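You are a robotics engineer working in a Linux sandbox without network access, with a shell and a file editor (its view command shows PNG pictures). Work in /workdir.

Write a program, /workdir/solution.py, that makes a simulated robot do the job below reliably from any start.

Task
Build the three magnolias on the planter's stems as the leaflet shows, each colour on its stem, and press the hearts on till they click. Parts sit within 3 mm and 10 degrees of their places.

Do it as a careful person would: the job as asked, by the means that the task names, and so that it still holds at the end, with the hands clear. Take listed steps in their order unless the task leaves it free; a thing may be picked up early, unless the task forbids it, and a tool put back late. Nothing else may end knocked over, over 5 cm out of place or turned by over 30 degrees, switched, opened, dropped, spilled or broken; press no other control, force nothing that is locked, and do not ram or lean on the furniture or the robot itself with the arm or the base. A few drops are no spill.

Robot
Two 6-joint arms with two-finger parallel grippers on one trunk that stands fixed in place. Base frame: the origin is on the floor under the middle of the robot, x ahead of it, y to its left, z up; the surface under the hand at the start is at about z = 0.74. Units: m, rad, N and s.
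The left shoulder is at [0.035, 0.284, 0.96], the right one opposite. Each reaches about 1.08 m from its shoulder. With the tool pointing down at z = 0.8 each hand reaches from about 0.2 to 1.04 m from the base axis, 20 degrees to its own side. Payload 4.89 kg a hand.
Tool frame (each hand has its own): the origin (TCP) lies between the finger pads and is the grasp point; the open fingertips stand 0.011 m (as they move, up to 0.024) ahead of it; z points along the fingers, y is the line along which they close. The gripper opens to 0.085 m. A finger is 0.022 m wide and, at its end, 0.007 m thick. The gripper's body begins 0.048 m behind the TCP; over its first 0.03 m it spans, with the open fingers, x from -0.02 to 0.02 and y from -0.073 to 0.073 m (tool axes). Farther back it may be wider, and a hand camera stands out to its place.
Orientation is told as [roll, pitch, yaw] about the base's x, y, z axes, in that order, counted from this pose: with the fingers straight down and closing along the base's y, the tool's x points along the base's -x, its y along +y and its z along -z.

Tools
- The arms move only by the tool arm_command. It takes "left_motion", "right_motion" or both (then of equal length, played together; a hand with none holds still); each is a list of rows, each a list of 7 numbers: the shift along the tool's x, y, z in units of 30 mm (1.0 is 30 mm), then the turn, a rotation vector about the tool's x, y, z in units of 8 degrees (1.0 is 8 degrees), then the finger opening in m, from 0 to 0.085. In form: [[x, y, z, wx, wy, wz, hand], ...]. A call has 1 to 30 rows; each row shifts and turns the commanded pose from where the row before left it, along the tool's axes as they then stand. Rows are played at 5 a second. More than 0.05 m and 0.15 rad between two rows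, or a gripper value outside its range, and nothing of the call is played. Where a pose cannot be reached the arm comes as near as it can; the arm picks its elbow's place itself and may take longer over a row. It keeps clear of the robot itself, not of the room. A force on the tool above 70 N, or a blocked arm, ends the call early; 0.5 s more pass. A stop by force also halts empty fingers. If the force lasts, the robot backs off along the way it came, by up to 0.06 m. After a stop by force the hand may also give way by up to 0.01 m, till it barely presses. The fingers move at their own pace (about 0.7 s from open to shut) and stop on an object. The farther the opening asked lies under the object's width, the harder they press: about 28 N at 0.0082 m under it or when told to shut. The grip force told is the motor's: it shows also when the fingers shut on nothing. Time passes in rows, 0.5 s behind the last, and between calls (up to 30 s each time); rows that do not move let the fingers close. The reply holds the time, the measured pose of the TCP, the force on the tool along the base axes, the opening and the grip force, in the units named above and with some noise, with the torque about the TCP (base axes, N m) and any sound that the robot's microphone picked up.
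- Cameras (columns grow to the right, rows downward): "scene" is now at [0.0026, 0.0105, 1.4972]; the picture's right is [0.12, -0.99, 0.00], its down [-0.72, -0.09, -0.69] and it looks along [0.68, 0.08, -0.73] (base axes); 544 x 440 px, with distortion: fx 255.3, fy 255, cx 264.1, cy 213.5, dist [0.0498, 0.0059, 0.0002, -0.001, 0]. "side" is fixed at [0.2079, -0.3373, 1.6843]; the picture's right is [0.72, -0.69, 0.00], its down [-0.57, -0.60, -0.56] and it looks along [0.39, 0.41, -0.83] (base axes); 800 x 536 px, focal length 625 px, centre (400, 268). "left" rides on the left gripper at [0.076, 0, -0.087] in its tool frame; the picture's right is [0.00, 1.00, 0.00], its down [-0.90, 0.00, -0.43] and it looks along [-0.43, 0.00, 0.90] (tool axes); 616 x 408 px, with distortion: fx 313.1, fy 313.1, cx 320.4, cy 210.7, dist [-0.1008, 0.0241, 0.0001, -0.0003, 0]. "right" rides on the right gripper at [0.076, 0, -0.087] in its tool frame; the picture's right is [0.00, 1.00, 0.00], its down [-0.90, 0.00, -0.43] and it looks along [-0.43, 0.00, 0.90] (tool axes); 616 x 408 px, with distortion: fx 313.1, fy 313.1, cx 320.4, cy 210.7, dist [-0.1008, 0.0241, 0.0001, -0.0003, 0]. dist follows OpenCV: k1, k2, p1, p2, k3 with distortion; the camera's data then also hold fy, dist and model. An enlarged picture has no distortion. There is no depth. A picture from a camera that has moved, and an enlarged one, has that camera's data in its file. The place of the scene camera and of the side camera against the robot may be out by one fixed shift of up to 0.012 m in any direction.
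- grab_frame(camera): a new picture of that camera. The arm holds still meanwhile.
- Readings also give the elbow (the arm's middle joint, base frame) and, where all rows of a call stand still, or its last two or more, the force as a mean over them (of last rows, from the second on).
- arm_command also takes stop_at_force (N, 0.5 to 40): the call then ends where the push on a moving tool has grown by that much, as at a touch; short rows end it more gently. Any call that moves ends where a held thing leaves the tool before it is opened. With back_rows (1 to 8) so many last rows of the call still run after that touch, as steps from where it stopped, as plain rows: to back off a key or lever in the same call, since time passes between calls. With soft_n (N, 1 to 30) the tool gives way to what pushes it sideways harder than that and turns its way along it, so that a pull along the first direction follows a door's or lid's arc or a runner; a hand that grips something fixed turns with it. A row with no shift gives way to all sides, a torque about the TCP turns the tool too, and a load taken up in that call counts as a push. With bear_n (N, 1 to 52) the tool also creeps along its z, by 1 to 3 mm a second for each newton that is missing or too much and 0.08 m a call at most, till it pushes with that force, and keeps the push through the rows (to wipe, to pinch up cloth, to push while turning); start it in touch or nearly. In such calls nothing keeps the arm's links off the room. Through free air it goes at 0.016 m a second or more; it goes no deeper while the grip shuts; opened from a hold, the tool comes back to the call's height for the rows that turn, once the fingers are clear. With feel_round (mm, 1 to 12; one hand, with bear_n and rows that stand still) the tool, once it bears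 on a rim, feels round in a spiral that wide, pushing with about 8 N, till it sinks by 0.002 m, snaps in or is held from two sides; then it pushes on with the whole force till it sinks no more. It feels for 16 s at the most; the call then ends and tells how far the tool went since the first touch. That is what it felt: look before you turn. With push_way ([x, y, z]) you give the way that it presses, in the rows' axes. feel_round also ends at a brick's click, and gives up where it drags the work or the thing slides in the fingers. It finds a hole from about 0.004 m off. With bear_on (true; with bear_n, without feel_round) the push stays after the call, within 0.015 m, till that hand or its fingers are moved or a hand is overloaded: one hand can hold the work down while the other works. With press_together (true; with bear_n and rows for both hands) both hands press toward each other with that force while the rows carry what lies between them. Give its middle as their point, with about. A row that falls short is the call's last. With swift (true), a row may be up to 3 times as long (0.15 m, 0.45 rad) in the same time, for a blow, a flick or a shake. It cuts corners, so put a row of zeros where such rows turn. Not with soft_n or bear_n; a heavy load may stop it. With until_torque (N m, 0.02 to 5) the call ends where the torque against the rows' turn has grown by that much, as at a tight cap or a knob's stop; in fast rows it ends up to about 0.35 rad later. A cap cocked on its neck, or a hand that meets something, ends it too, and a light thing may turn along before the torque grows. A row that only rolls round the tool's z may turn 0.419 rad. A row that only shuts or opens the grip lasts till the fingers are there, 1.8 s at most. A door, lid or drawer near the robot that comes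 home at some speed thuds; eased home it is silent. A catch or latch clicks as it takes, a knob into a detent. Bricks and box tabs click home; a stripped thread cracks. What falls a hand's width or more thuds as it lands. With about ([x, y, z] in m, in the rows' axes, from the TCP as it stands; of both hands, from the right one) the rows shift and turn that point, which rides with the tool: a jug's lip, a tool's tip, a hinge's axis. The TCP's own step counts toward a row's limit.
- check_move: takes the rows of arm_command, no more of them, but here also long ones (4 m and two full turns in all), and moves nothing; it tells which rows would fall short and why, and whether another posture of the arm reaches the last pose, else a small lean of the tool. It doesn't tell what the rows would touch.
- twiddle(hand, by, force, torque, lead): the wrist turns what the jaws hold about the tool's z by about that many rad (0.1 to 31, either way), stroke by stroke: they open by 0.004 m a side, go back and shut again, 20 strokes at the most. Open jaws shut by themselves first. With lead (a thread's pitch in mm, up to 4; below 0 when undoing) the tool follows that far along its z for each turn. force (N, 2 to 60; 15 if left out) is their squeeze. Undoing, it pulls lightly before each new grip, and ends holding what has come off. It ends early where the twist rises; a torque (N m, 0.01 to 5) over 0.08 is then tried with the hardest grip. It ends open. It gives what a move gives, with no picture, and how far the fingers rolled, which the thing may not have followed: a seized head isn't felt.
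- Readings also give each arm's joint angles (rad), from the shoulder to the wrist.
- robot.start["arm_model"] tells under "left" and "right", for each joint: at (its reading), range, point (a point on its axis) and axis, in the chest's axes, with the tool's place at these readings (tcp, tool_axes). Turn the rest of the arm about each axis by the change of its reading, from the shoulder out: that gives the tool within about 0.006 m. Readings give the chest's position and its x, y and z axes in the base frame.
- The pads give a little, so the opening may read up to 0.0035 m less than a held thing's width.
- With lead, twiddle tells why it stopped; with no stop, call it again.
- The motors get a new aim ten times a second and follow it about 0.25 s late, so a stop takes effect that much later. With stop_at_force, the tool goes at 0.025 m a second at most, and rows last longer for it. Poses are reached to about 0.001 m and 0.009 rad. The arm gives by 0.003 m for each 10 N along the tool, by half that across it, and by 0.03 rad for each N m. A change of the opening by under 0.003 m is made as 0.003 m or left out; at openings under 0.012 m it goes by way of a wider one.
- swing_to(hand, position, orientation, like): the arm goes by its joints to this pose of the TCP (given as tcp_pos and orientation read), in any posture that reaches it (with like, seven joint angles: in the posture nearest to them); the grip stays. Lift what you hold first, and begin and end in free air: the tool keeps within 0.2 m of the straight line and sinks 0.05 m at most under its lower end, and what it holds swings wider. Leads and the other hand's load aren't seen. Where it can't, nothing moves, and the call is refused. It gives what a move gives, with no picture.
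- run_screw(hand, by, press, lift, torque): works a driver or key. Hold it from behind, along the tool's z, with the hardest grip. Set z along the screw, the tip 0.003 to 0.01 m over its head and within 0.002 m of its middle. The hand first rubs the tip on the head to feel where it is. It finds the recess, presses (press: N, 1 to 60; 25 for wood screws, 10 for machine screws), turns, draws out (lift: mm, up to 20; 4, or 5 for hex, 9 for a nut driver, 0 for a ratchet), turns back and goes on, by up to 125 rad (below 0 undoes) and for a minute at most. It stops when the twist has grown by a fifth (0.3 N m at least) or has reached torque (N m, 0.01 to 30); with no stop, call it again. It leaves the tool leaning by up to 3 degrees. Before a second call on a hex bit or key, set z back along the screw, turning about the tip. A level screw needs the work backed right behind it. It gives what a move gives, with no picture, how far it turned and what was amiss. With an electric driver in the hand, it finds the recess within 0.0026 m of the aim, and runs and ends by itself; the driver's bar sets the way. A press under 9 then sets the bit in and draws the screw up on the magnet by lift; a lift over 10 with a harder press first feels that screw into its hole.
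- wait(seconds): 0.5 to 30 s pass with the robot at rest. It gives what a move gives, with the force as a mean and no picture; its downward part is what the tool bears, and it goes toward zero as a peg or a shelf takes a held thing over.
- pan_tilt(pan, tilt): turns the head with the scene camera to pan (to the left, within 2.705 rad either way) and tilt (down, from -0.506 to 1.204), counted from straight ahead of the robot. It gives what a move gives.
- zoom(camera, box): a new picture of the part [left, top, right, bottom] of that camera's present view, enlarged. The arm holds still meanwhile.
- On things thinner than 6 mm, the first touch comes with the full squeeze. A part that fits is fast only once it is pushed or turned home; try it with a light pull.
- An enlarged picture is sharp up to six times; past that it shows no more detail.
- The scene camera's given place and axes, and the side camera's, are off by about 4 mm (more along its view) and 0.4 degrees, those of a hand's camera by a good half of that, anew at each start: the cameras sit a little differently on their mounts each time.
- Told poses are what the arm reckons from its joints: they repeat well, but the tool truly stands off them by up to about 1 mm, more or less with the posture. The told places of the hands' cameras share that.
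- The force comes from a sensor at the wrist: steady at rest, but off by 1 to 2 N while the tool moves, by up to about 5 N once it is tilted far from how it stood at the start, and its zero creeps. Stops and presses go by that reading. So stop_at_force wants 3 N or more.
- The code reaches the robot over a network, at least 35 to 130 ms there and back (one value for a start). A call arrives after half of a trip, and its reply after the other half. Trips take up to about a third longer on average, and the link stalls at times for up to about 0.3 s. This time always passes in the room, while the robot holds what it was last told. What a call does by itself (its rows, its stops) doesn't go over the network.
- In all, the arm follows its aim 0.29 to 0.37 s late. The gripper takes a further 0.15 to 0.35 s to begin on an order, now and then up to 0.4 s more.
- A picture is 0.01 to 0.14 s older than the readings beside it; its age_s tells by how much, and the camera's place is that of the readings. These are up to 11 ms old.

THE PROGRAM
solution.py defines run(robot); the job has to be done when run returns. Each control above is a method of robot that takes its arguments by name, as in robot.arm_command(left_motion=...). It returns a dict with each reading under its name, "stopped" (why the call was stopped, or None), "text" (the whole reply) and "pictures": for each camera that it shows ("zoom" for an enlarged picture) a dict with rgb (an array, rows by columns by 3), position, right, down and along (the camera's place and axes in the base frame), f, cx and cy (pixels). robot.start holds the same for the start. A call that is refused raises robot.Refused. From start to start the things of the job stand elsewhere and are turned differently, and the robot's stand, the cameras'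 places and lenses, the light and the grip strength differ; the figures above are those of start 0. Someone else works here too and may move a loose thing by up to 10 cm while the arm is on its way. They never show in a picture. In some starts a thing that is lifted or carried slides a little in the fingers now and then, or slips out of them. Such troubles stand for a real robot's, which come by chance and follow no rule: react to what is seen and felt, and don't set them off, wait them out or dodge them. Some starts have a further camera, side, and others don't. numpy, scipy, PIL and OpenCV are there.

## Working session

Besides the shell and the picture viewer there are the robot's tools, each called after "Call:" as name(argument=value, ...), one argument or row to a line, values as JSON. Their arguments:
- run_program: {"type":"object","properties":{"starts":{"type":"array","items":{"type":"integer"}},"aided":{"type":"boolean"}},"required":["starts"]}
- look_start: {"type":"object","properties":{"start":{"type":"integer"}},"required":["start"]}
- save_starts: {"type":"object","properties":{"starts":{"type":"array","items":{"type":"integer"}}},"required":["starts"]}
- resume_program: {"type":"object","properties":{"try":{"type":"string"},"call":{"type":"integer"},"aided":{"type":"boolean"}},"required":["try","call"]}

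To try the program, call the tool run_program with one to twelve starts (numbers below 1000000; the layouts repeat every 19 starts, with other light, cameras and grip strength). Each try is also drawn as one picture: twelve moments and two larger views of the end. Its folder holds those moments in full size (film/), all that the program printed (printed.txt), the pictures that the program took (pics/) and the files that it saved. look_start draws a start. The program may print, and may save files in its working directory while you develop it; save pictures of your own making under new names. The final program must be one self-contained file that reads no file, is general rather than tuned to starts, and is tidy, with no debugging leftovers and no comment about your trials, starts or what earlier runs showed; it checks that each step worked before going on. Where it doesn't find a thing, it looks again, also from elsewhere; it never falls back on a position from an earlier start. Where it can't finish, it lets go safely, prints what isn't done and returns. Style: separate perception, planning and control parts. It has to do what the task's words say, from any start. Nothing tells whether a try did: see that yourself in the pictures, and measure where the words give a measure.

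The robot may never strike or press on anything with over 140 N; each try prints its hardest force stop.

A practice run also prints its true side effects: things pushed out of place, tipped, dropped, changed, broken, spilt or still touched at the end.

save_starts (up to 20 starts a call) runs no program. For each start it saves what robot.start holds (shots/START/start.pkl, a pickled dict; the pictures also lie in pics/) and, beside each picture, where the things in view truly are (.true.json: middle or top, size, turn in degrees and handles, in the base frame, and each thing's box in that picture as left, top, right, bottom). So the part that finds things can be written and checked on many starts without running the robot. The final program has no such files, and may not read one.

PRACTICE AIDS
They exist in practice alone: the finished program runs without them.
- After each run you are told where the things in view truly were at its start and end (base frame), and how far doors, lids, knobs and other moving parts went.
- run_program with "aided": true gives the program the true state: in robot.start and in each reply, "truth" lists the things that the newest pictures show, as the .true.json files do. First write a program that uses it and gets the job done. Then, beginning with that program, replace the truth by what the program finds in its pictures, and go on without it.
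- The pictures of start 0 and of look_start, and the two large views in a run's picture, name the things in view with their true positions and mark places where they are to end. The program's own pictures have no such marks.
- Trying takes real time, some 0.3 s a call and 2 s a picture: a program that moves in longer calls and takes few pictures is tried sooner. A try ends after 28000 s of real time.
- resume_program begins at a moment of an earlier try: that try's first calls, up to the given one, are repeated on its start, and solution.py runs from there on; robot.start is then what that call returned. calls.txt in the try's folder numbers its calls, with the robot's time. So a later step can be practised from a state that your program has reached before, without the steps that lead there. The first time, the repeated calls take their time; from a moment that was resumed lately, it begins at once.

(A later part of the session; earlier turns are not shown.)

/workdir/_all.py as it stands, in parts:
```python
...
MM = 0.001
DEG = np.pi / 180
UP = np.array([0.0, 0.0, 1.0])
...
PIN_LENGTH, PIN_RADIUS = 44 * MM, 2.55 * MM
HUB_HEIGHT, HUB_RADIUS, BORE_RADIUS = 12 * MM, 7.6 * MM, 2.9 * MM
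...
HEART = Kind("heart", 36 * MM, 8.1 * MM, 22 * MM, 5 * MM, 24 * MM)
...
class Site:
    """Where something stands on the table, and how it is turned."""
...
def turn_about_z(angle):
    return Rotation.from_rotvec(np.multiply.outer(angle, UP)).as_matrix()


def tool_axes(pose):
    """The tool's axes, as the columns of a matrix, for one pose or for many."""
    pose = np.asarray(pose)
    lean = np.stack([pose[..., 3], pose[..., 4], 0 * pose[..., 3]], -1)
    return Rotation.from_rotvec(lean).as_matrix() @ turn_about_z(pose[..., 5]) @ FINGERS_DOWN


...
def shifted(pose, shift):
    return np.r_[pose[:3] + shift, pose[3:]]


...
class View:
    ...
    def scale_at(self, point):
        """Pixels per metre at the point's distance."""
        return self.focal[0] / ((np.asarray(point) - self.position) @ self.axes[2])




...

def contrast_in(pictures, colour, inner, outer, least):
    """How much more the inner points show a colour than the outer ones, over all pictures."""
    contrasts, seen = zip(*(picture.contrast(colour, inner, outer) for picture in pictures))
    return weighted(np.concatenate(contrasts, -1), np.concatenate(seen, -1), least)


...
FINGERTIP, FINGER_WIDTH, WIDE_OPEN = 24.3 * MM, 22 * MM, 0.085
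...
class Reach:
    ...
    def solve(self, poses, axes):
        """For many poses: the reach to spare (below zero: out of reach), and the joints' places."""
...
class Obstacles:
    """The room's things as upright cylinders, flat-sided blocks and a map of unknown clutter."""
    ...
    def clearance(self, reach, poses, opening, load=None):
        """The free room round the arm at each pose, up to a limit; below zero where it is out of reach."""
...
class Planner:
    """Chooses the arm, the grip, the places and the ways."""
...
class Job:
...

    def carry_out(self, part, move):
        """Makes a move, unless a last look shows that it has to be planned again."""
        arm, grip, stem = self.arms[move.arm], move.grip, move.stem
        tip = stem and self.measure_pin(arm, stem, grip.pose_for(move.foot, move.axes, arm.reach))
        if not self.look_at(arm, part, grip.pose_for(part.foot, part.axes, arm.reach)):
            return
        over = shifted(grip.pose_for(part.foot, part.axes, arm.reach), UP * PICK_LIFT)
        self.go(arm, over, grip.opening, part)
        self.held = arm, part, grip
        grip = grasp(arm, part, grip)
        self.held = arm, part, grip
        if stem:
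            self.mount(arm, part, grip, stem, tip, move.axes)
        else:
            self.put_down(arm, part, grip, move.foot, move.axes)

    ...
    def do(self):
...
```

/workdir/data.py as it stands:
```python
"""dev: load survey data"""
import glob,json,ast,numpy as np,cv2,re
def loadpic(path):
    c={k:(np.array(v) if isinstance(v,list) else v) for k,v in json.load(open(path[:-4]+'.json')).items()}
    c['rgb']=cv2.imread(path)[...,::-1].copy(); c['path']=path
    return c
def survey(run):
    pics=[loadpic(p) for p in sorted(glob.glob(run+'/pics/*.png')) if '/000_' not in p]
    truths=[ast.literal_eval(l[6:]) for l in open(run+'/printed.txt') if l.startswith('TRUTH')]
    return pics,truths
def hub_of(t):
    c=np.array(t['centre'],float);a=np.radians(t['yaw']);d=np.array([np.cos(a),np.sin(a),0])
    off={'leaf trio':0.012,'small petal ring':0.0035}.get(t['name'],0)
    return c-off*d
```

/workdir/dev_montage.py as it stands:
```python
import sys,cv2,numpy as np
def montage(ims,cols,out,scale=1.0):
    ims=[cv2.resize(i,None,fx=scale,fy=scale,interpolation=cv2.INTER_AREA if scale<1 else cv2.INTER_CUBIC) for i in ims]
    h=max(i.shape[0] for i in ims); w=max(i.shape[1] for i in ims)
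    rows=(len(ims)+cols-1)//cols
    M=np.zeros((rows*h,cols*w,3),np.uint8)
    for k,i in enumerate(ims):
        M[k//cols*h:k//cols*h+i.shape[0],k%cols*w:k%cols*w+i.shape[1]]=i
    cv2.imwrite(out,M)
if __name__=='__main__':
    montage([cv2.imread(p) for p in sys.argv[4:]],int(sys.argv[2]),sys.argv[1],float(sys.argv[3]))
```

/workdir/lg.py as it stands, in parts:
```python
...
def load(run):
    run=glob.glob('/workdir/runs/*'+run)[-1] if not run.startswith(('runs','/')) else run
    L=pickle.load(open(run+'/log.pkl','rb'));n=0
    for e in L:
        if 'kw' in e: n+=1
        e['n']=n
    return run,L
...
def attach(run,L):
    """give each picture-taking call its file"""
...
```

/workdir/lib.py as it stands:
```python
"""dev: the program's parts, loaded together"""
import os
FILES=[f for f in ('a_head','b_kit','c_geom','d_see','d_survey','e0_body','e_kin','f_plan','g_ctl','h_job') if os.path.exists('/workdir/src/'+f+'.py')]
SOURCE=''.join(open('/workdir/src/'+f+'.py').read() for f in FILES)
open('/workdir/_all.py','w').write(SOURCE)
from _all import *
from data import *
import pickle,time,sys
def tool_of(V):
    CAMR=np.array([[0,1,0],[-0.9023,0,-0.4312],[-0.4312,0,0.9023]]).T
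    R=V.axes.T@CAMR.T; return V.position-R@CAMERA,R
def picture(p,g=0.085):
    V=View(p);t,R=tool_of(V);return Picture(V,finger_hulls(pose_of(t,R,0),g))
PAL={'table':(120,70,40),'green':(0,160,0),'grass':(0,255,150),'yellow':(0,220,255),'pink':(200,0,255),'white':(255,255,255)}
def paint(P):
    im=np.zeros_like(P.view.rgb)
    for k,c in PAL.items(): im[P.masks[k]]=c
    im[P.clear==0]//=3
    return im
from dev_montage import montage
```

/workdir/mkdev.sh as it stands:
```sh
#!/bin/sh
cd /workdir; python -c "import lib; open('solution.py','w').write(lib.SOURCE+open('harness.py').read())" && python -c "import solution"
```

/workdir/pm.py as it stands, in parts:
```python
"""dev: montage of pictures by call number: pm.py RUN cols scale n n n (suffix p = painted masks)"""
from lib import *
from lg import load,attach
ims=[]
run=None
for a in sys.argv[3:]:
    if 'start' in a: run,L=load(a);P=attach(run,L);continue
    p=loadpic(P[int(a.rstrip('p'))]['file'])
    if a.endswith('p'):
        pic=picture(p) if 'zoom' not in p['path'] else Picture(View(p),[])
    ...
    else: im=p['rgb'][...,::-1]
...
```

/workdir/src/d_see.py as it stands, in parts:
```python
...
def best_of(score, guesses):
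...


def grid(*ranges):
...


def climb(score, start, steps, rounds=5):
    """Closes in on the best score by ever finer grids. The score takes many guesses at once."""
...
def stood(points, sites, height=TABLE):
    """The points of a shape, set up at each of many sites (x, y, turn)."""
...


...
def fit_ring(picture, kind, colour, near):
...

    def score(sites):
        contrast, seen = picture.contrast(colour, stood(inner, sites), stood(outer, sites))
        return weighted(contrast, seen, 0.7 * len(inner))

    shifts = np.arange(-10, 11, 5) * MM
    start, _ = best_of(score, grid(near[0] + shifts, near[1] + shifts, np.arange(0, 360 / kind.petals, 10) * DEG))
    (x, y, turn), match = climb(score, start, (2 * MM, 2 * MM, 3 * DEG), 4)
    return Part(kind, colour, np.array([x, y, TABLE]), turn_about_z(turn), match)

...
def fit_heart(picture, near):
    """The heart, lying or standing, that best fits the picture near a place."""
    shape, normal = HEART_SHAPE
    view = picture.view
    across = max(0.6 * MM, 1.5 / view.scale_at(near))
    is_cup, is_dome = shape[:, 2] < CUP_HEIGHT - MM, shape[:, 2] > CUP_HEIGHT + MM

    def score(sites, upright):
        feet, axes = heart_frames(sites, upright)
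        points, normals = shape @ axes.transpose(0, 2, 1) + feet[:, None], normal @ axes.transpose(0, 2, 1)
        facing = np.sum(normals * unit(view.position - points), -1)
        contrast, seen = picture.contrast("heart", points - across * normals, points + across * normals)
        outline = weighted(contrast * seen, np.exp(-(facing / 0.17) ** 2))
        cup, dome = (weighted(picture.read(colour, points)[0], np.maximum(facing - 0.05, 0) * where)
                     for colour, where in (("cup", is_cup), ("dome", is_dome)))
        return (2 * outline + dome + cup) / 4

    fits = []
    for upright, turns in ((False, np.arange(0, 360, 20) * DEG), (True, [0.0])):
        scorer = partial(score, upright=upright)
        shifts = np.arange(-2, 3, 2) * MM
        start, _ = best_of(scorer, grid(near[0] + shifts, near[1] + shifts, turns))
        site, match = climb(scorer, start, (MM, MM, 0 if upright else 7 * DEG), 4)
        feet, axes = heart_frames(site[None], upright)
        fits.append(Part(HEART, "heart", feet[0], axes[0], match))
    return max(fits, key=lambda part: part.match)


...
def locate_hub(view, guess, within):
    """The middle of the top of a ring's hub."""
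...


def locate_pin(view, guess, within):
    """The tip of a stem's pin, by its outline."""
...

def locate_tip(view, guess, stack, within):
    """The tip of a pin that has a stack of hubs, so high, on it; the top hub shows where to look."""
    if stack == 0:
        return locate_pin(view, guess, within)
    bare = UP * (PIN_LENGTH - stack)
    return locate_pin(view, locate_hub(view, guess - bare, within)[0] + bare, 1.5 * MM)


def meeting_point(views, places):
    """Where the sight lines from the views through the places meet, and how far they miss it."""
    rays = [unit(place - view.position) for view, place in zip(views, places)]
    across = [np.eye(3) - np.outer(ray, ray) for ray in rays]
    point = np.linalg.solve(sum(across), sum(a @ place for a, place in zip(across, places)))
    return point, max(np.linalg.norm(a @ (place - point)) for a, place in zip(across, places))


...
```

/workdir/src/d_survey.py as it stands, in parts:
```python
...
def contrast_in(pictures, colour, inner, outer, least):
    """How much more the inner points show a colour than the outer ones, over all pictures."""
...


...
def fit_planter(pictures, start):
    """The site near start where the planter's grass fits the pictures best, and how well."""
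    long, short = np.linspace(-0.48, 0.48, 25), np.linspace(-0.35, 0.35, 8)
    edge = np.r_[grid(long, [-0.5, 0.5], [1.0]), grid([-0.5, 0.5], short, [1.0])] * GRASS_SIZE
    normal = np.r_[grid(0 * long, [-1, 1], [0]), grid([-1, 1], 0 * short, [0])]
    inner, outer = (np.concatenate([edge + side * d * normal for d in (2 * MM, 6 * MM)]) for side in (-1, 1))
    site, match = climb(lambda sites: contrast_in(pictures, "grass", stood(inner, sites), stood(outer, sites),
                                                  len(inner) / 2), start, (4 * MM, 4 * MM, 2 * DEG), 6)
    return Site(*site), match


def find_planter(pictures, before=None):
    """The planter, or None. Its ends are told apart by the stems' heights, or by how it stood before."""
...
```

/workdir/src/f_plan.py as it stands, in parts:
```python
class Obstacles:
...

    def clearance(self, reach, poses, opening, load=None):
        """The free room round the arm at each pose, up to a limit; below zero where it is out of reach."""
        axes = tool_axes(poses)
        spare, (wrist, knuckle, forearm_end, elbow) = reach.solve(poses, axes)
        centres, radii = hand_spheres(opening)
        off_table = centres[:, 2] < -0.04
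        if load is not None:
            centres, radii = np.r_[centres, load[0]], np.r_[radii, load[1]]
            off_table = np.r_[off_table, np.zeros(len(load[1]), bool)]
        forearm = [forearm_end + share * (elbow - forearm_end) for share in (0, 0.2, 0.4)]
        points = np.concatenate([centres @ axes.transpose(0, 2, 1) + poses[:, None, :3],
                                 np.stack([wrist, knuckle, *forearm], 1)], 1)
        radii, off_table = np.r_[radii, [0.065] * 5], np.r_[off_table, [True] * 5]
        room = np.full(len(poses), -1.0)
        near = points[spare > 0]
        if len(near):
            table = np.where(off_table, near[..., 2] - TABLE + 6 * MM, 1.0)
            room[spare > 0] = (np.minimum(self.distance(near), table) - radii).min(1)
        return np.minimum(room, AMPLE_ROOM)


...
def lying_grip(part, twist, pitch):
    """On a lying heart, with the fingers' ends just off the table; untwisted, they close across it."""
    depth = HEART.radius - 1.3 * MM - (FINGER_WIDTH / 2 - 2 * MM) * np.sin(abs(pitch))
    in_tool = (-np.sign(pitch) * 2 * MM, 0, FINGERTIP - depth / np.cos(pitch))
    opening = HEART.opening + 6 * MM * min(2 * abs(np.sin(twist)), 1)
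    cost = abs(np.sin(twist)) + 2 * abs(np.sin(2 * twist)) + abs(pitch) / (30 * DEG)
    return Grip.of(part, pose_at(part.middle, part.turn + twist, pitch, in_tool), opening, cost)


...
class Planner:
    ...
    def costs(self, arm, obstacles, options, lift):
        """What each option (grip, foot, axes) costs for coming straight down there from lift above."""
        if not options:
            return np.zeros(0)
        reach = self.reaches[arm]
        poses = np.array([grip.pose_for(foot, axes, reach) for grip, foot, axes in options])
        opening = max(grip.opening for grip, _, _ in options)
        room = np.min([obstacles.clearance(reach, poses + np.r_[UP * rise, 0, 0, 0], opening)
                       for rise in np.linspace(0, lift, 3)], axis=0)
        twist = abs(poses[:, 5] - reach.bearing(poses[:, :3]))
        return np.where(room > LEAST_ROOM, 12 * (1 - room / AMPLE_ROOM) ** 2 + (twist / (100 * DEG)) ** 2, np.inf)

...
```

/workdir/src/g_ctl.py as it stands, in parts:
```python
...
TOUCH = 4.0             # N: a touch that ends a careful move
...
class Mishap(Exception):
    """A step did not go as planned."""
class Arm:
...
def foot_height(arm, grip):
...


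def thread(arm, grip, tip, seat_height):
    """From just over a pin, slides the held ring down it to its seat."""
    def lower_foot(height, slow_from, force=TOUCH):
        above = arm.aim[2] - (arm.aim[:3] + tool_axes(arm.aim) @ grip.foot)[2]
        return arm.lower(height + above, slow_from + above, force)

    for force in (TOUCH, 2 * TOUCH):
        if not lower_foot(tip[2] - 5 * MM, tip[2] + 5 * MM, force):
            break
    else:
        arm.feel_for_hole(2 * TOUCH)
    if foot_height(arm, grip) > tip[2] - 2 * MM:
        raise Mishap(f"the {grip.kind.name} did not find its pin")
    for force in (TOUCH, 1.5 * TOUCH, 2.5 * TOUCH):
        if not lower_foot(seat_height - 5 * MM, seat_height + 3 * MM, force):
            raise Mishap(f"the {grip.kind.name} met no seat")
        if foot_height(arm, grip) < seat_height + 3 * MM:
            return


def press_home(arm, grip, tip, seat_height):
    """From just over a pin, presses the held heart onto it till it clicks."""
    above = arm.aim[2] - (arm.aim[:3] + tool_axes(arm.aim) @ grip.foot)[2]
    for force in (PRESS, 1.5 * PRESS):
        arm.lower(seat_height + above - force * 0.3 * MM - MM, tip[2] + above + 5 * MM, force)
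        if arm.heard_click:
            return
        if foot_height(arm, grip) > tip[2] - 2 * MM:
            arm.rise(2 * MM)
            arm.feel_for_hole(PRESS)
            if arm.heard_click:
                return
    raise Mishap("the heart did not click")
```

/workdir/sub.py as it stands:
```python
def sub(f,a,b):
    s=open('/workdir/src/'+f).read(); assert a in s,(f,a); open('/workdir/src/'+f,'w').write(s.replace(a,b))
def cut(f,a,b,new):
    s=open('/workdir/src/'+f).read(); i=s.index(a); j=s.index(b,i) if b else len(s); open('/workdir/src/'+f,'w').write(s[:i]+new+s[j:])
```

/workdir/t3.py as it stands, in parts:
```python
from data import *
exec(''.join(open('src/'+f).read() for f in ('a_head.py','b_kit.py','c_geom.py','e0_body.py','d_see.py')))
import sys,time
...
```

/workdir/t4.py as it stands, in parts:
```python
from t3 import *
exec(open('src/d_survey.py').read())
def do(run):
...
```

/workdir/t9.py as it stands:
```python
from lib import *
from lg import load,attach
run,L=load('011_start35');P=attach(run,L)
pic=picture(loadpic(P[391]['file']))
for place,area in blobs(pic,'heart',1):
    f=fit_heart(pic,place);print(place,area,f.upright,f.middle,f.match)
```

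```bash
cd /workdir && cat > tr.py <<'EOF'
"""dev: truth changes over a run: tr.py RUN [name]"""
import sys,numpy as np
from lg import load
run,L=load(sys.argv[1]);prev=None
for e in L:
    if e.get('name')=='recover': print(e['n'],'RECOVER',e['data']['text'][:70])
    if e.get('name')=='carry_out' and (len(sys.argv)<3 or sys.argv[2] in e['data']['kind']): print(e['n'],'move',e['data']['arm'],e['data']['kind'],e['data']['stem'],np.round(e['data']['to'],3),'pitch %.0f'%np.degrees(np.hypot(*e['data']['pick'][3:5])))
    T=e.get('reply',{}).get('truth')
    if not T: continue
    T=T[:13]
    if prev:
        for i,(a,b) in enumerate(zip(prev,T)):
            if (np.linalg.norm(np.subtract(a['centre'],b['centre']))>0.0018 or abs(a['yaw']-b['yaw'])>2 or a['tilt']!=b['tilt']) and (len(sys.argv)<3 or sys.argv[2] in b['name']):
                print(e['n'],'  ',i,b['name'],a['centre'],a['yaw'],a['tilt'],'->',b['centre'],b['yaw'],b['tilt'])
    prev=T
EOF
python tr.py 011_start34 heart; python lg.py 011_start34 300 333 | cut -c1-250;  python pm.py 3 1 011_start34 328 329 336
```

```text
90 RECOVER there is no free way for the left arm
120 RECOVER the leaf trio met no seat
313 move left heart None [0.645 0.11  0.748] pitch 40
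320    11 flower heart [0.808, 0.227, 0.748] 33.0 90 -> [0.809, 0.226, 0.748] 116.0 90
321    11 flower heart [0.809, 0.226, 0.748] 116.0 90 -> [0.809, 0.226, 0.793] 116.0 90
322    11 flower heart [0.809, 0.226, 0.793] 116.0 90 -> [0.65, 0.099, 0.793] 24.0 90
323    11 flower heart [0.65, 0.099, 0.793] 24.0 90 -> [0.65, 0.099, 0.748] 24.0 90
325    11 flower heart [0.65, 0.099, 0.748] 24.0 90 -> [0.65, 0.099, 0.748] -154.0 90
326 move left heart None [0.64 0.11 0.74] pitch 45
332    11 flower heart [0.65, 0.099, 0.748] -154.0 90 -> [0.65, 0.131, 0.748] 65.0 90
333 RECOVER the fingers did not get hold of the heart
334 move left heart None [0.64 0.1  0.74] pitch 52
336 move left heart None [0.625 0.13  0.748] pitch 0
342    11 flower heart [0.65, 0.131, 0.748] 65.0 90 -> [0.651, 0.129, 0.748] 72.0 91
343    11 flower heart [0.651, 0.129, 0.748] 72.0 91 -> [0.651, 0.129, 0.792] 72.0 91
344    11 flower heart [0.651, 0.129, 0.792] 72.0 91 -> [0.63, 0.12, 0.794] 30.0 91
345    11 flower heart [0.63, 0.12, 0.794] 30.0 91 -> [0.63, 0.12, 0.748] 30.0 91
347    11 flower heart [0.63, 0.12, 0.748] 30.0 91 -> [0.63, 0.121, 0.748] 30.0 90
348 move right heart None [0.71  0.006 0.748] pitch 15
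355    12 flower heart [0.752, -0.022, 0.748] -89.0 90 -> [0.751, -0.023, 0.748] 0.0 90
356    12 flower heart [0.751, -0.023, 0.748] 0.0 90 -> [0.751, -0.023, 0.793] 0.0 90
357    12 flower heart [0.751, -0.023, 0.793] 0.0 90 -> [0.7, 0.001, 0.792] -66.0 90
358    12 flower heart [0.7, 0.001, 0.792] -66.0 90 -> [0.699, 0.001, 0.748] -65.0 90
360    12 flower heart [0.699, 0.001, 0.748] -66.0 90 -> [0.702, -0.002, 0.748] -60.0 90
361    12 flower heart [0.702, -0.002, 0.748] -60.0 90 -> [0.703, -0.005, 0.748] -60.0 90
361 move left heart None [0.63 0.12 0.74] pitch 45
368    11 flower heart [0.63, 0.121, 0.748] 30.0 90 -> [0.618, 0.148, 0.748] 26.0 90
369 RECOVER the fingers did not get hold of the heart
370 move left heart None [0.63 0.12 0.74] pitch 45
372 move left heart None [0.7  0.01 0.74] pitch 38
379    12 flower heart [0.704, -0.006, 0.748] -60.0 90 -> [0.703, -0.005, 0.793] -60.0 90
380    12 flower heart [0.703, -0.005, 0.793] -60.0 90 -> [0.7, 0.01, 0.795] -171.0 6
381    12 flower heart [0.7, 0.01, 0.795] -171.0 6 -> [0.7, 0.01, 0.752] -171.0 6
383    12 flower heart [0.7, 0.01, 0.752] -171.0 6 -> [0.701, 0.009, 0.751] -171.0 0
384 move left heart 0 [0.895 0.228 0.876] pitch 0
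392 move left heart 0 [0.894 0.226 0.876] pitch 0
400 move left heart 0 [0.894 0.227 0.876] pitch 0
408 move left heart 0 [0.894 0.227 0.876] pitch 0
300 t=484 grasp.rise.play r4 [0.6425, -0.037, 0.8184] F[-0.3, -1.0, 0.3] g0.0147
     *grasp foot=[0.0046 0.     0.0324] axes=z[-0.18 -0.   -0.98]x156
301 t=486 move_alone.travel.play r10 [0.8955, -0.0215, 0.9654] F[0.2, -0.8, -0.5] g0.0147
302 t=0 carry_out.mount.close_up
303 t=488 mount.lower.play r5 [0.8954, -0.0214, 0.9502] F[-0.2, -0.2, 0.2] g0.0147
304 t=489 mount.trim.play r1 [0.8945, -0.0214, 0.9505] F[-0.3, -0.8, 0.0] g0.0147
305 t=490 mount.trim.play r1 [0.8947, -0.0228, 0.9503] F[-0.9, -0.2, 0.4] g0.0147
306 t=491 mount.trim.play r1 [0.8954, -0.0215, 0.9505] F[-0.4, 0.0, 0.8] g0.0147
307 t=493 lower_foot.lower.play r9 [0.8956, -0.0222, 0.9418] F[0.8, -1.3, 1.2] g0.0147
308 t=496 lower_foot.lower.play r10 [0.8951, -0.0223, 0.9268] F[1.2, -0.9, 1.5] g0.0147 STOP:stopped in row 9 (right hand): the force on the tool changed by as muc
309 t=497 let_go.rise.play r1 [0.895, -0.0223, 0.9268] F[1.2, -0.9, 1.2] g0.0147
310 t=498 let_go.set_fingers.play r2 [0.8951, -0.0223, 0.9268] F[0.6, -0.6, 0.9] g0.0196
311 t=499 let_go.rise.play r4 [0.895, -0.0221, 0.9767] F[-0.5, -0.1, 0.5] g0.0196
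312 t=501 mount.set_fingers.play r2 [0.8948, -0.0222, 0.9765] F[-0.5, 0.1, 1.0] g0.0847
313 t=0 carry_out.mount.close_up
     *carry_out arm=left stem=None to=[0.6445 0.1095 0.7481] pick=[ 0.7956  0.2186  0.767   0.3622 -0.5968  0.5454] put=[ 0.6434  0.1115  0.767  -0.6046 -0.3491 -1.0472] kind=heart colour=heart foot=[0.7975 0.2198 0.7481] axes=z[0.85 0.52 0.  ]x31 ma
314 t=506 move_alone.travel.play r17 [0.4494, -0.5694, 1.0991] F[-0.7, 0.2, 0.9] g0.0847
315 t=510 move_alone.travel.play l14 [0.8012, 0.2206, 0.8174] F[0.1, 0.1, -0.6] g0.0851
316 t=0 g.look_at.shot
317 t=0 g.look_at.close_up
     *look_at ok=True kind=heart colour=heart foot=[0.7988 0.2214 0.7481] axes=z[0.85 0.52 0.  ]x31 match=0.8933
318 t=512 move_alone.travel.play l6 [0.797, 0.2197, 0.8118] F[1.4, 0.8, -2.6] g0.0240
319 t=515 grasp.lower.play l12 [0.797, 0.2194, 0.7674] F[1.2, 1.3, -2.5] g0.0240
320 t=517 grasp.set_fingers.play l2 [0.797, 0.2193, 0.7675] F[1.2, 1.2, -2.3] g0.0165
321 t=518 grasp.rise.play l4 [0.797, 0.2194, 0.8125] F[1.0, 0.8, -2.9] g0.0165
     *grasp foot=[ 0.0104 -0.      0.0166] axes=z[-0.77  0.    0.64]x-0
322 t=523 move_alone.travel.play l21 [0.6432, 0.1115, 0.8127] F[0.8, 2.4, 0.0] g0.0165
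323 t=527 set_down.lower.play l15 [0.6434, 0.111, 0.7673] F[0.2, 2.5, 0.8] g0.0165 STOP:stopped in row 15 (left hand): the force on the tool changed by as muc
324 t=528 let_go.rise.play l1 [0.6434, 0.111, 0.7673] F[0.1, 2.5, 0.8] g0.0165
325 t=529 let_go.set_fingers.play l2 [0.6434, 0.1109, 0.7673] F[0.4, 2.6, 0.8] g0.0240
326 t=531 let_go.rise.play l4 [0.6433, 0.111, 0.8123] F[0.3, 1.5, -0.3] g0.0240
     *carry_out arm=left stem=None to=[0.64 0.11 0.74] pick=[ 0.6577  0.0867  0.7663  0.6802  0.3927 -1.0472] put=[ 0.6243  0.1191  0.7663 -0.3927 -0.6802 -0.5236] kind=heart colour=heart foot=[0.6445 0.1095 0.7481] axes=z[ 0.5  -0.87  0.  ]x-60 matc
327 t=533 move_alone.travel.play l7 [0.65, 0.0997, 0.818] F[0.3, 0.1, -0.4] g0.0851
328 t=0 g.look_at.shot
329 t=0 g.look_at.close_up
     *look_at ok=True kind=heart colour=heart foot=[0.6467 0.1072 0.7481] axes=z[ 0.36 -0.93  0.  ]x-69 match=0.8933
330 t=537 move_alone.travel.play l9 [0.6563, 0.0818, 0.8116] F[-0.4, -1.1, -2.4] g0.0235
331 t=540 grasp.lower.play l12 [0.6568, 0.082, 0.767] F[-0.3, -1.7, -2.1] g0.0235
332 t=542 grasp.set_fingers.play l2 [0.6568, 0.082, 0.767] F[0.1, -1.7, -1.4] g0.0000
333 t=543 grasp.set_fingers.play l2 [0.6568, 0.082, 0.767] F[0.2, -1.9, -1.8] g0.0240
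     *recover text=the fingers did not get hold of the heart
```

```bash
cd /workdir && cat > replay.py <<'EOF'
"""dev: run the program against a logged run, up to a call"""
from lib import *
import _all
from lg import load,attach
class Done(Exception): pass
class Replay:
    class Refused(Exception): pass
    def __init__(s,run,upto):
        s.run,s.L=load(run);attach(s.run,s.L);s.calls=[e for e in s.L if 'kw' in e];s.n=0;s.upto=upto
        s.start=dict(s.L[0]['reply'],pictures={c:loadpic(s.run+'/pics/000_%s.png'%c) for c in ('left','right','scene')})
    def __getattr__(s,name):
        def call(**kw):
            if s.n>=s.upto or s.n>=len(s.calls): raise Done('end')
            e=s.calls[s.n]
            if e['kind']!=name: raise Done('diverged at %d: %s for %s'%(e['n'],name,e['kind']))
            s.n+=1;r=dict(e['reply'])
            if 'file' in e: r['pictures']={'zoom' if name=='zoom' else kw['camera']:loadpic(e['file'])}
            return r
        return call
def replay(run,upto):
    robot=Replay(run,upto);job=Job(robot)
    try: job.do()
    except Done as d: print('replay:',d,robot.n)
    return job
EOF
cat > t10.py <<'EOF'
from replay import *
np.set_printoptions(precision=4,suppress=True,linewidth=200)
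orig=Planner.route
def route(s,*a,**k):
    r=orig(s,*a,**k)
    if r is None: pickle.dump((s,a,k),open('/tmp/route.pkl','wb'))
    return r
Planner.route=route
replay('011_start34',90)
s,a,k=pickle.load(open('/tmp/route.pkl','rb'))
arm,start,goal,opening,load_,without=a
print(start,goal,opening)
reach=s.reaches[arm];ob=Obstacles(s.scene,without)
for dz in (0,0.01,0.02,0.04,0.08):
    ps=np.array([shifted(start,UP*dz),shifted(goal,UP*dz)])
    print(dz,reach.solve(ps,tool_axes(ps))[0],ob.clearance(reach,ps,opening,load_),ob.clearance(reach,ps,opening))
EOF
python t10.py
```

```text
Trying again: there is no free way for the left arm.
replay: end 90
[ 0.6817  0.4197  0.8155  0.2148 -0.116   1.0758] [ 0.8945 -0.0214  0.9646 -0.1863 -0.156  -0.8738] 0.015
0 [ 0.3239 -0.0006] [ 0.025 -1.   ] [ 0.025 -1.   ]
0.01 [ 0.3223 -0.0033] [ 0.025 -1.   ] [ 0.025 -1.   ]
0.02 [ 0.3204 -0.0062] [ 0.025 -1.   ] [ 0.025 -1.   ]
0.04 [ 0.3162 -0.0123] [ 0.025 -1.   ] [ 0.025 -1.   ]
0.08 [ 0.3054 -0.0257] [ 0.025 -1.   ] [ 0.025 -1.   ]
```

```bash
cd /workdir && cat > /tmp/e.py <<'EOF'
from sub import *
cut('g_ctl.py','    for force in (TOUCH, 1.5 * TOUCH','def press_home','''    for force in TOUCH * np.array([1, 1.5, 2, 2.5, 2.5]):
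        lower_foot(seat_height - 5 * MM, seat_height + 3 * MM, force)
        if foot_height(arm, grip) < seat_height + 3 * MM:
            break
    if abs(foot_height(arm, grip) - seat_height) > 3 * MM:
        raise Mishap(f"the {grip.kind.name} did not come to rest on its seat")


''')
sub('d_see.py','across = max(0.6 * MM, 1.5 / view.scale_at(near))','across = 0.6 * MM + 1.1 / view.scale_at(near)')
cut('d_see.py','def locate_tip','def meeting_point','''def locate_tip(view, guess, stack, within):
    """The tip of a pin that has a stack of hubs, so high, on it.

    The top hub shows where to look; where little of the pin is left bare, it is the better mark.
    """
    if stack == 0:
        return locate_pin(view, guess, within)
    bare = UP * (PIN_LENGTH - stack)
    hub, edges = locate_hub(view, guess - bare, within)
    return locate_pin(view, hub + bare, 1.5 * MM) if bare[2] > HUB_HEIGHT else (hub + bare, edges)


''')
cut('f_plan.py','    depth = HEART.radius - 1.3','    opening = HEART','''    off_centre = 5.5 * MM * np.sin(abs(pitch))
    depth = HEART.radius - 1.1 * MM - (FINGER_WIDTH / 2 - off_centre) * np.sin(abs(pitch))
    in_tool = (-np.sign(pitch) * off_centre, 0, FINGERTIP - depth / np.cos(pitch))
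''')
sub('f_plan.py','def clearance(self, reach, poses, opening, load=None):','def clearance(self, reach, poses, opening, load=None, reserve=0.0):')
sub('f_plan.py','near = points[spare > 0]','near = points[spare > reserve]')
sub('f_plan.py','room[spare > 0] =','room[spare > reserve] =')
sub('f_plan.py','''obstacles.clearance(reach, poses + np.r_[UP * rise, 0, 0, 0], opening)''','''obstacles.clearance(reach, poses + np.r_[UP * rise, 0, 0, 0], opening, reserve=6 * MM)''')
cut('d_survey.py','    site, match = climb(lambda sites: contrast_in','    return Site(*site), match','''
    def score(sites):
        return contrast_in(pictures, "grass", stood(inner, sites), stood(outer, sites), len(inner) / 2)

    shifts = grid(np.arange(-0.07, 0.071, 0.005), np.arange(-0.015, 0.016, 0.005), [0.0]) @ turn_about_z(start[2]).T
    start, _ = best_of(score, np.concatenate([start + shifts + (0, 0, turn * DEG) for turn in (-6, -3, 0, 3, 6)]))
    site, match = climb(score, start, (3 * MM, 3 * MM, 1.5 * DEG), 5)
''')
EOF
python /tmp/e.py && cat > t11.py <<'EOF'
from lib import *
from lg import load,attach
import glob
np.set_printoptions(precision=1,suppress=True)
for run in sorted(glob.glob('runs/011*')):
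    run,L=load(run);P=attach(run,L);pics=[];out=[]
    for e in L:
        if e['kind']=='grab_frame' and 'survey' in e['stack']: pics.append(e)
        if e.get('name')=='take_stock' and pics and len(out)<3:
            t=pics[-1]['reply']['truth'][0]
            ps=[picture(loadpic(p['file'])) for p in pics];pics=[]
            t0=time.time();s=find_planter(ps,Site(0,0,np.radians(t['yaw'])))
            out.append('%s %.1f'%((np.array([s.x,s.y])-t['centre'][:2])*1e3,np.degrees(s.turn)-t['yaw']))
    print(run,out,time.time()-t0)
EOF
python t11.py; python t9.py; python t6.py 2>&1 | tail -30
```

```text
runs/011_start32 ['[-0.2 -1.4] 0.5', '[-0.6 -1.7] 0.5'] 0.15484833717346191
runs/011_start33 ['[-2.5 -1.1] 0.2', '[-3.1 -1.7] -0.5', '[-2.9 -1.5] -0.0'] 0.1676039695739746
runs/011_start34 ['[-0.4 -0.9] -0.5'] 0.15919256210327148
runs/011_start35 ['[-1.8 -0.8] -0.1'] 0.17125701904296875
runs/011_start36 ['[-2.5  1.2] 0.4'] 0.16864871978759766
runs/011_start37 ['[2.3 0. ] -0.3', '[ 2.  -0.6] -0.3', '[ 2.  -0.6] -0.3'] 0.16968989372253418
[ 0.394  -0.1319  0.75  ] 1.8123741338657046e-05 True [ 0.3884 -0.1353  0.751 ] 0.03276250232173227
[ 0.463  -0.0979  0.75  ] 0.0003642018296864628 False [ 0.463  -0.0994  0.7481] 0.8904847029920553
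[ 0.5479 -0.1     0.75  ] 0.00029373278049759803 True [ 0.548  -0.1002  0.751 ] 0.8308056113954778
20 | L L L | L L L | L R>t,L L | L>t/38,L L>t/40,R>t/52,L L>t/38,L tmax 0.9
21 | L L L | L L L | L L/10 L | L>t/38,L L>t/38,L R>t/38,L tmax 0.7
22 evac hea:L>t/7 | L L L | L L L | L L/6 R | L>t/38,L L>t/45,L R>t/38,R tmax 0.8
23 | L L L | L L L | L L/10 L | R>t/15,R>t/52,L L>t,R>t/38,L L>t,L>t/38,R tmax 0.8
24 | L L/6 L/10 | R>t,L L L/10 | L L L/10 | L>t/52,L R>t,R>t/52,L R>t/52,L/10 tmax 1.0
25 evac hea:L>t/15 | L L L | R/6 R L | L L R | L>t/25,L>t/52,L L>t,L>t/52,L R>t/38,R tmax 0.9
26 | L L L | R L L | L R R | L>t/38,R R>t/60,R L>t/38,L tmax 0.7
27 evac hea:R>t/7 | L L L | R/6 L L | L R R | L>t/52,L R>t/38,L R>t/52,R tmax 0.8
28 evac hea:L>t/15(10,25) evac hea:L>t/15 | L R>t,L L | L L L | L R>t,L L | R>t/38,L R>t/38,L L>t/38,L tmax 0.8
29 | L L L | L/6 L L | L R>t,L L | L>t,L>t/52,L L>t/38,L L>t/52,L tmax 0.5
30 evac hea:L>t/15 | L R L | R R L | L R R | R>t/38,R R>t/38,R R>t/38,R tmax 0.8
31 evac sma:L>t evac hea:L>t/15 | L L L | L L L | L R>t,L R | R>t/52,L R>t/38,L R>t/38,L tmax 0.8
```

```bash
cd /workdir && ./mkdev.sh
```

```text
(no output)
```

Call:
run_program(
  starts=[38,39,40,41,42,43],
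  aided=true,
)

```text
start 38: the program ran to its end; ended at 858 s after 523 calls; force stops 0; side effects: none; picture: runs/012_start38/film.png
truly, at the start (base frame, m): mirrored planter middle [0.707, 0.149, 0.847], turned -76.0 degrees; leaf trio middle [0.571, 0.527, 0.746], turned -90.0 degrees; large petal ring middle [0.596, -0.305, 0.751], turned 93.0 degrees; small petal ring middle [0.54, 0.257, 0.754], turned 19.0 degrees; leaf trio middle [0.739, -0.131, 0.746], turned -50.0 degrees; large petal ring middle [0.618, 0.39, 0.751], turned -166.0 degrees; small petal ring middle [0.717, -0.291, 0.754], turned 77.0 degrees; leaf trio middle [0.796, 0.399, 0.746], turned -14.0 degrees; large petal ring middle [0.715, 0.569, 0.751], turned -157.0 degrees; small petal ring middle [0.539, -0.158, 0.754], turned -81.0 degrees; flower heart middle [0.494, 0.436, 0.748], turned -94.0 degrees; flower heart middle [0.502, 0.051, 0.748], turned 172.0 degrees; flower heart middle [0.51, 0.012, 0.748], turned -153.0 degrees
truly, at the end (base frame, m): mirrored planter middle [0.707, 0.149, 0.847], turned -76.0 degrees; leaf trio middle [0.665, 0.268, 0.846], turned -168.0 degrees; large petal ring middle [0.677, 0.271, 0.863], turned 104.0 degrees; small petal ring middle [0.679, 0.272, 0.878], turned 27.0 degrees; leaf trio middle [0.719, 0.152, 0.916], turned 14.0 degrees; large petal ring middle [0.707, 0.149, 0.933], turned 173.0 degrees; small petal ring middle [0.706, 0.151, 0.948], turned 108.0 degrees; leaf trio middle [0.745, 0.019, 0.876], turned -53.0 degrees; large petal ring middle [0.737, 0.028, 0.893], turned 123.0 degrees; small petal ring middle [0.737, 0.025, 0.908], turned -100.0 degrees; flower heart middle [0.677, 0.271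, 0.887], turned 126.0 degrees; flower heart middle [0.499, 0.165, 0.751], turned -79.0 degrees; flower heart middle [0.707, 0.149, 0.957], turned 101.0 degrees
Trying again: the left arm was stopped: stopped in row 3 (left hand): the held thing left the tool; the commanded pose is now the measured one.
Trying again: the part has left the fingers.
Trying again: the right arm was stopped: stopped in row 20 (right hand): the held thing left the tool; the commanded pose is now the measured one.
Trying again: the heart is not where it was.
Trying again: the heart is not where it was.
Trying again: the heart is not where it was.
Trying again: the heart is not where it was.
Not done: heart of the yellow flower.

start 39: the program ran to its end; ended at 715 s after 426 calls; force stops 0; side effects: none; picture: runs/012_start39/film.png
truly, at the start (base frame, m): mirrored planter middle [0.848, 0.165, 0.847], turned -95.0 degrees; leaf trio middle [0.649, 0.558, 0.746], turned -73.0 degrees; large petal ring middle [0.622, -0.283, 0.751], turned -108.0 degrees; small petal ring middle [0.674, 0.234, 0.754], turned 62.0 degrees; leaf trio middle [0.752, -0.082, 0.746], turned -38.0 degrees; large petal ring middle [0.67, 0.377, 0.751], turned -50.0 degrees; small petal ring middle [0.768, -0.307, 0.754], turned -124.0 degrees; leaf trio middle [0.842, 0.438, 0.746], turned 25.0 degrees; large petal ring middle [0.839, 0.598, 0.751], turned 160.0 degrees; small petal ring middle [0.613, -0.141, 0.754], turned -78.0 degrees; flower heart middle [0.6, -0.066, 0.748], turned 4.0 degrees; flower heart middle [0.762, 0.04, 0.748], turned 11.0 degrees; flower heart middle [0.759, 0.161, 0.748], turned -153.0 degrees
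truly, at the end (base frame, m): mirrored planter middle [0.848, 0.165, 0.847], turned -95.0 degrees; leaf trio middle [0.826, 0.042, 0.876], turned 174.0 degrees; large petal ring middle [0.858, 0.29, 0.863], turned -35.0 degrees; small petal ring middle [0.858, 0.291, 0.878], turned 80.0 degrees; leaf trio middle [0.86, 0.164, 0.916], turned -4.0 degrees; large petal ring middle [0.848, 0.165, 0.933], turned -85.0 degrees; small petal ring middle [0.849, 0.164, 0.948], turned -56.0 degrees; leaf trio middle [0.865, 0.299, 0.846], turned 55.0 degrees; large petal ring middle [0.838, 0.041, 0.893], turned 107.0 degrees; small petal ring middle [0.84, 0.039, 0.908], turned -46.0 degrees; flower heart middle [0.838, 0.04, 0.917], turned -91.0 degrees; flower heart middle [0.848, 0.165, 0.957], turned 160.0 degrees; flower heart middle [0.858, 0.289, 0.887], turned -32.0 degrees
Trying again: the fingers did not get hold of the small petal ring.
All three magnolias are built.

start 40: the program ran to its end; ended at 602 s after 357 calls; force stops 0; side effects: none; picture: runs/012_start40/film.png
truly, at the start (base frame, m): mirrored planter middle [0.82, 0.263, 0.847], turned -88.0 degrees; leaf trio middle [0.633, 0.635, 0.746], turned -84.0 degrees; large petal ring middle [0.646, -0.131, 0.751], turned -23.0 degrees; small petal ring middle [0.583, 0.25, 0.754], turned 65.0 degrees; leaf trio middle [0.81, -0.035, 0.746], turned -58.0 degrees; large petal ring middle [0.619, 0.491, 0.751], turned 15.0 degrees; small petal ring middle [0.786, -0.187, 0.754], turned -143.0 degrees; leaf trio middle [0.913, 0.514, 0.746], turned -33.0 degrees; large petal ring middle [0.77, 0.646, 0.751], turned 86.0 degrees; small petal ring middle [0.666, 0.049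, 0.754], turned 102.0 degrees; flower heart middle [0.56, 0.349, 0.748], turned 126.0 degrees; flower heart middle [0.661, 0.388, 0.748], turned 174.0 degrees; flower heart middle [0.628, -0.026, 0.748], turned -115.0 degrees
truly, at the end (base frame, m): mirrored planter middle [0.82, 0.263, 0.847], turned -88.0 degrees; leaf trio middle [0.812, 0.138, 0.876], turned -178.0 degrees; large petal ring middle [0.814, 0.388, 0.863], turned 31.0 degrees; small petal ring middle [0.815, 0.39, 0.878], turned 86.0 degrees; leaf trio middle [0.831, 0.264, 0.916], turned 2.0 degrees; large petal ring middle [0.819, 0.263, 0.933], turned -18.0 degrees; small petal ring middle [0.818, 0.261, 0.948], turned -119.0 degrees; leaf trio middle [0.821, 0.377, 0.846], turned -58.0 degrees; large petal ring middle [0.825, 0.138, 0.893], turned 52.0 degrees; small petal ring middle [0.825, 0.14, 0.908], turned 105.0 degrees; flower heart middle [0.82, 0.263, 0.957], turned -58.0 degrees; flower heart middle [0.814, 0.388, 0.887], turned 10.0 degrees; flower heart middle [0.825, 0.138, 0.917], turned 3.0 degrees
All three magnolias are built.

start 41: the program ran to its end; ended at 589 s after 371 calls; force stops 0; side effects: none; picture: runs/012_start41/film.png
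truly, at the start (base frame, m): mirrored planter middle [0.69, 0.2, 0.847], turned -90.0 degrees; leaf trio middle [0.526, 0.587, 0.746], turned -105.0 degrees; large petal ring middle [0.548, -0.164, 0.751], turned -170.0 degrees; small petal ring middle [0.469, 0.17, 0.754], turned 60.0 degrees; leaf trio middle [0.764, -0.076, 0.746], turned -15.0 degrees; large petal ring middle [0.511, 0.44, 0.751], turned -21.0 degrees; small petal ring middle [0.712, -0.247, 0.754], turned 154.0 degrees; leaf trio middle [0.676, 0.459, 0.746], turned -23.0 degrees; large petal ring middle [0.704, 0.61, 0.751], turned -23.0 degrees; small petal ring middle [0.573, -0.027, 0.754], turned -119.0 degrees; flower heart middle [0.611, 0.161, 0.748], turned 133.0 degrees; flower heart middle [0.776, 0.301, 0.748], turned -49.0 degrees; flower heart middle [0.536, 0.315, 0.748], turned -133.0 degrees; magnolia leaflet middle [0.911, 0.269, 0.873], turned -90.0 degrees
truly, at the end (base frame, m): mirrored planter middle [0.69, 0.2, 0.847], turned -90.0 degrees; leaf trio middle [0.678, 0.076, 0.876], turned 178.0 degrees; large petal ring middle [0.69, 0.326, 0.863], turned -90.0 degrees; small petal ring middle [0.692, 0.326, 0.878], turned 14.0 degrees; leaf trio middle [0.702, 0.2, 0.916], turned 1.0 degrees; large petal ring middle [0.69, 0.2, 0.933], turned -20.0 degrees; small petal ring middle [0.688, 0.2, 0.948], turned 168.0 degrees; leaf trio middle [0.696, 0.315, 0.846], turned -61.0 degrees; large petal ring middle [0.69, 0.075, 0.893], turned -70.0 degrees; small petal ring middle [0.689, 0.072, 0.908], turned -114.0 degrees; flower heart middle [0.69, 0.2, 0.957], turned -62.0 degrees; flower heart middle [0.69, 0.075, 0.917], turned 76.0 degrees; flower heart middle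 [0.69, 0.325, 0.887], turned 33.0 degrees
All three magnolias are built.

start 42: the program ran to its end; ended at 702 s after 399 calls; force stops 0; side effects: none; picture: runs/012_start42/film.png
truly, at the start (base frame, m): mirrored planter middle [0.754, 0.206, 0.847], turned -87.0 degrees; leaf trio middle [0.577, 0.57, 0.746], turned -91.0 degrees; large petal ring middle [0.514, -0.23, 0.751], turned 133.0 degrees; small petal ring middle [0.533, 0.258, 0.754], turned -27.0 degrees; leaf trio middle [0.779, -0.109, 0.746], turned -38.0 degrees; large petal ring middle [0.627, 0.446, 0.751], turned 83.0 degrees; small petal ring middle [0.719, -0.251, 0.754], turned -153.0 degrees; leaf trio middle [0.756, 0.494, 0.746], turned -14.0 degrees; large petal ring middle [0.75, 0.691, 0.751], turned -111.0 degrees; small petal ring middle [0.597, -0.034, 0.754], turned -140.0 degrees; flower heart middle [0.609, 0.048, 0.748], turned 71.0 degrees; flower heart middle [0.639, 0.277, 0.748], turned 24.0 degrees; flower heart middle [0.595, 0.106, 0.748], turned 18.0 degrees; magnolia leaflet middle [0.949, 0.268, 0.873], turned -93.0 degrees
truly, at the end (base frame, m): mirrored planter middle [0.754, 0.206, 0.847], turned -87.0 degrees; leaf trio middle [0.748, 0.082, 0.876], turned -177.0 degrees; large petal ring middle [0.747, 0.332, 0.863], turned -146.0 degrees; small petal ring middle [0.749, 0.333, 0.878], turned 19.0 degrees; leaf trio middle [0.766, 0.208, 0.916], turned 3.0 degrees; large petal ring middle [0.753, 0.207, 0.933], turned 44.0 degrees; small petal ring middle [0.752, 0.205, 0.948], turned -119.0 degrees; leaf trio middle [0.753, 0.321, 0.846], turned -57.0 degrees; large petal ring middle [0.76, 0.082, 0.893], turned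 173.0 degrees; small petal ring middle [0.759, 0.08, 0.908], turned -111.0 degrees; flower heart middle [0.76, 0.082, 0.917], turned -73.0 degrees; flower heart middle [0.747, 0.331, 0.887], turned 48.0 degrees; flower heart middle [0.754, 0.206, 0.957], turned 167.0 degrees
Trying again: the fingers did not get hold of the heart.
All three magnolias are built.

start 43: the program ran to its end; ended at 658 s after 392 calls; force stops 0; side effects: none; picture: runs/012_start43/film.png
truly, at the start (base frame, m): mirrored planter middle [0.905, 0.265, 0.847], turned -82.0 degrees; leaf trio middle [0.667, 0.615, 0.746], turned -71.0 degrees; large petal ring middle [0.814, -0.184, 0.751], turned 89.0 degrees; small petal ring middle [0.654, 0.299, 0.754], turned 135.0 degrees; leaf trio middle [0.898, -0.003, 0.746], turned -38.0 degrees; large petal ring middle [0.725, 0.419, 0.751], turned -1.0 degrees; small petal ring middle [0.639, -0.13, 0.754], turned -28.0 degrees; leaf trio middle [0.899, 0.507, 0.746], turned -17.0 degrees; large petal ring middle [0.834, 0.666, 0.751], turned 170.0 degrees; small petal ring middle [0.773, 0.152, 0.754], turned -176.0 degrees; flower heart middle [0.668, 0.11, 0.748], turned 60.0 degrees; flower heart middle [0.661, 0.043, 0.748], turned -46.0 degrees; flower heart middle [0.724, 0.025, 0.748], turned 47.0 degrees
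truly, at the end (base frame, m): mirrored planter middle [0.905, 0.265, 0.847], turned -82.0 degrees; leaf trio middle [0.929, 0.131, 0.876], turned -52.0 degrees; large petal ring middle [0.889, 0.388, 0.863], turned 159.0 degrees; small petal ring middle [0.888, 0.391, 0.878], turned 92.0 degrees; leaf trio middle [0.917, 0.266, 0.916], turned 8.0 degrees; large petal ring middle [0.906, 0.265, 0.933], turned -13.0 degrees; small petal ring middle [0.907, 0.266, 0.948], turned 29.0 degrees; leaf trio middle [0.896, 0.379, 0.846], turned -53.0 degrees; large petal ring middle [0.921, 0.141, 0.893], turned 118.0 degrees; small petal ring middle [0.92, 0.14, 0.908], turned -178.0 degrees; flower heart middle [0.889, 0.389, 0.887], turned 123.0 degrees; flower heart middle [0.922, 0.141, 0.917], turned -144.0 degrees; flower heart middle [0.905, 0.265, 0.957], turned -97.0 degrees
All three magnolias are built.
```

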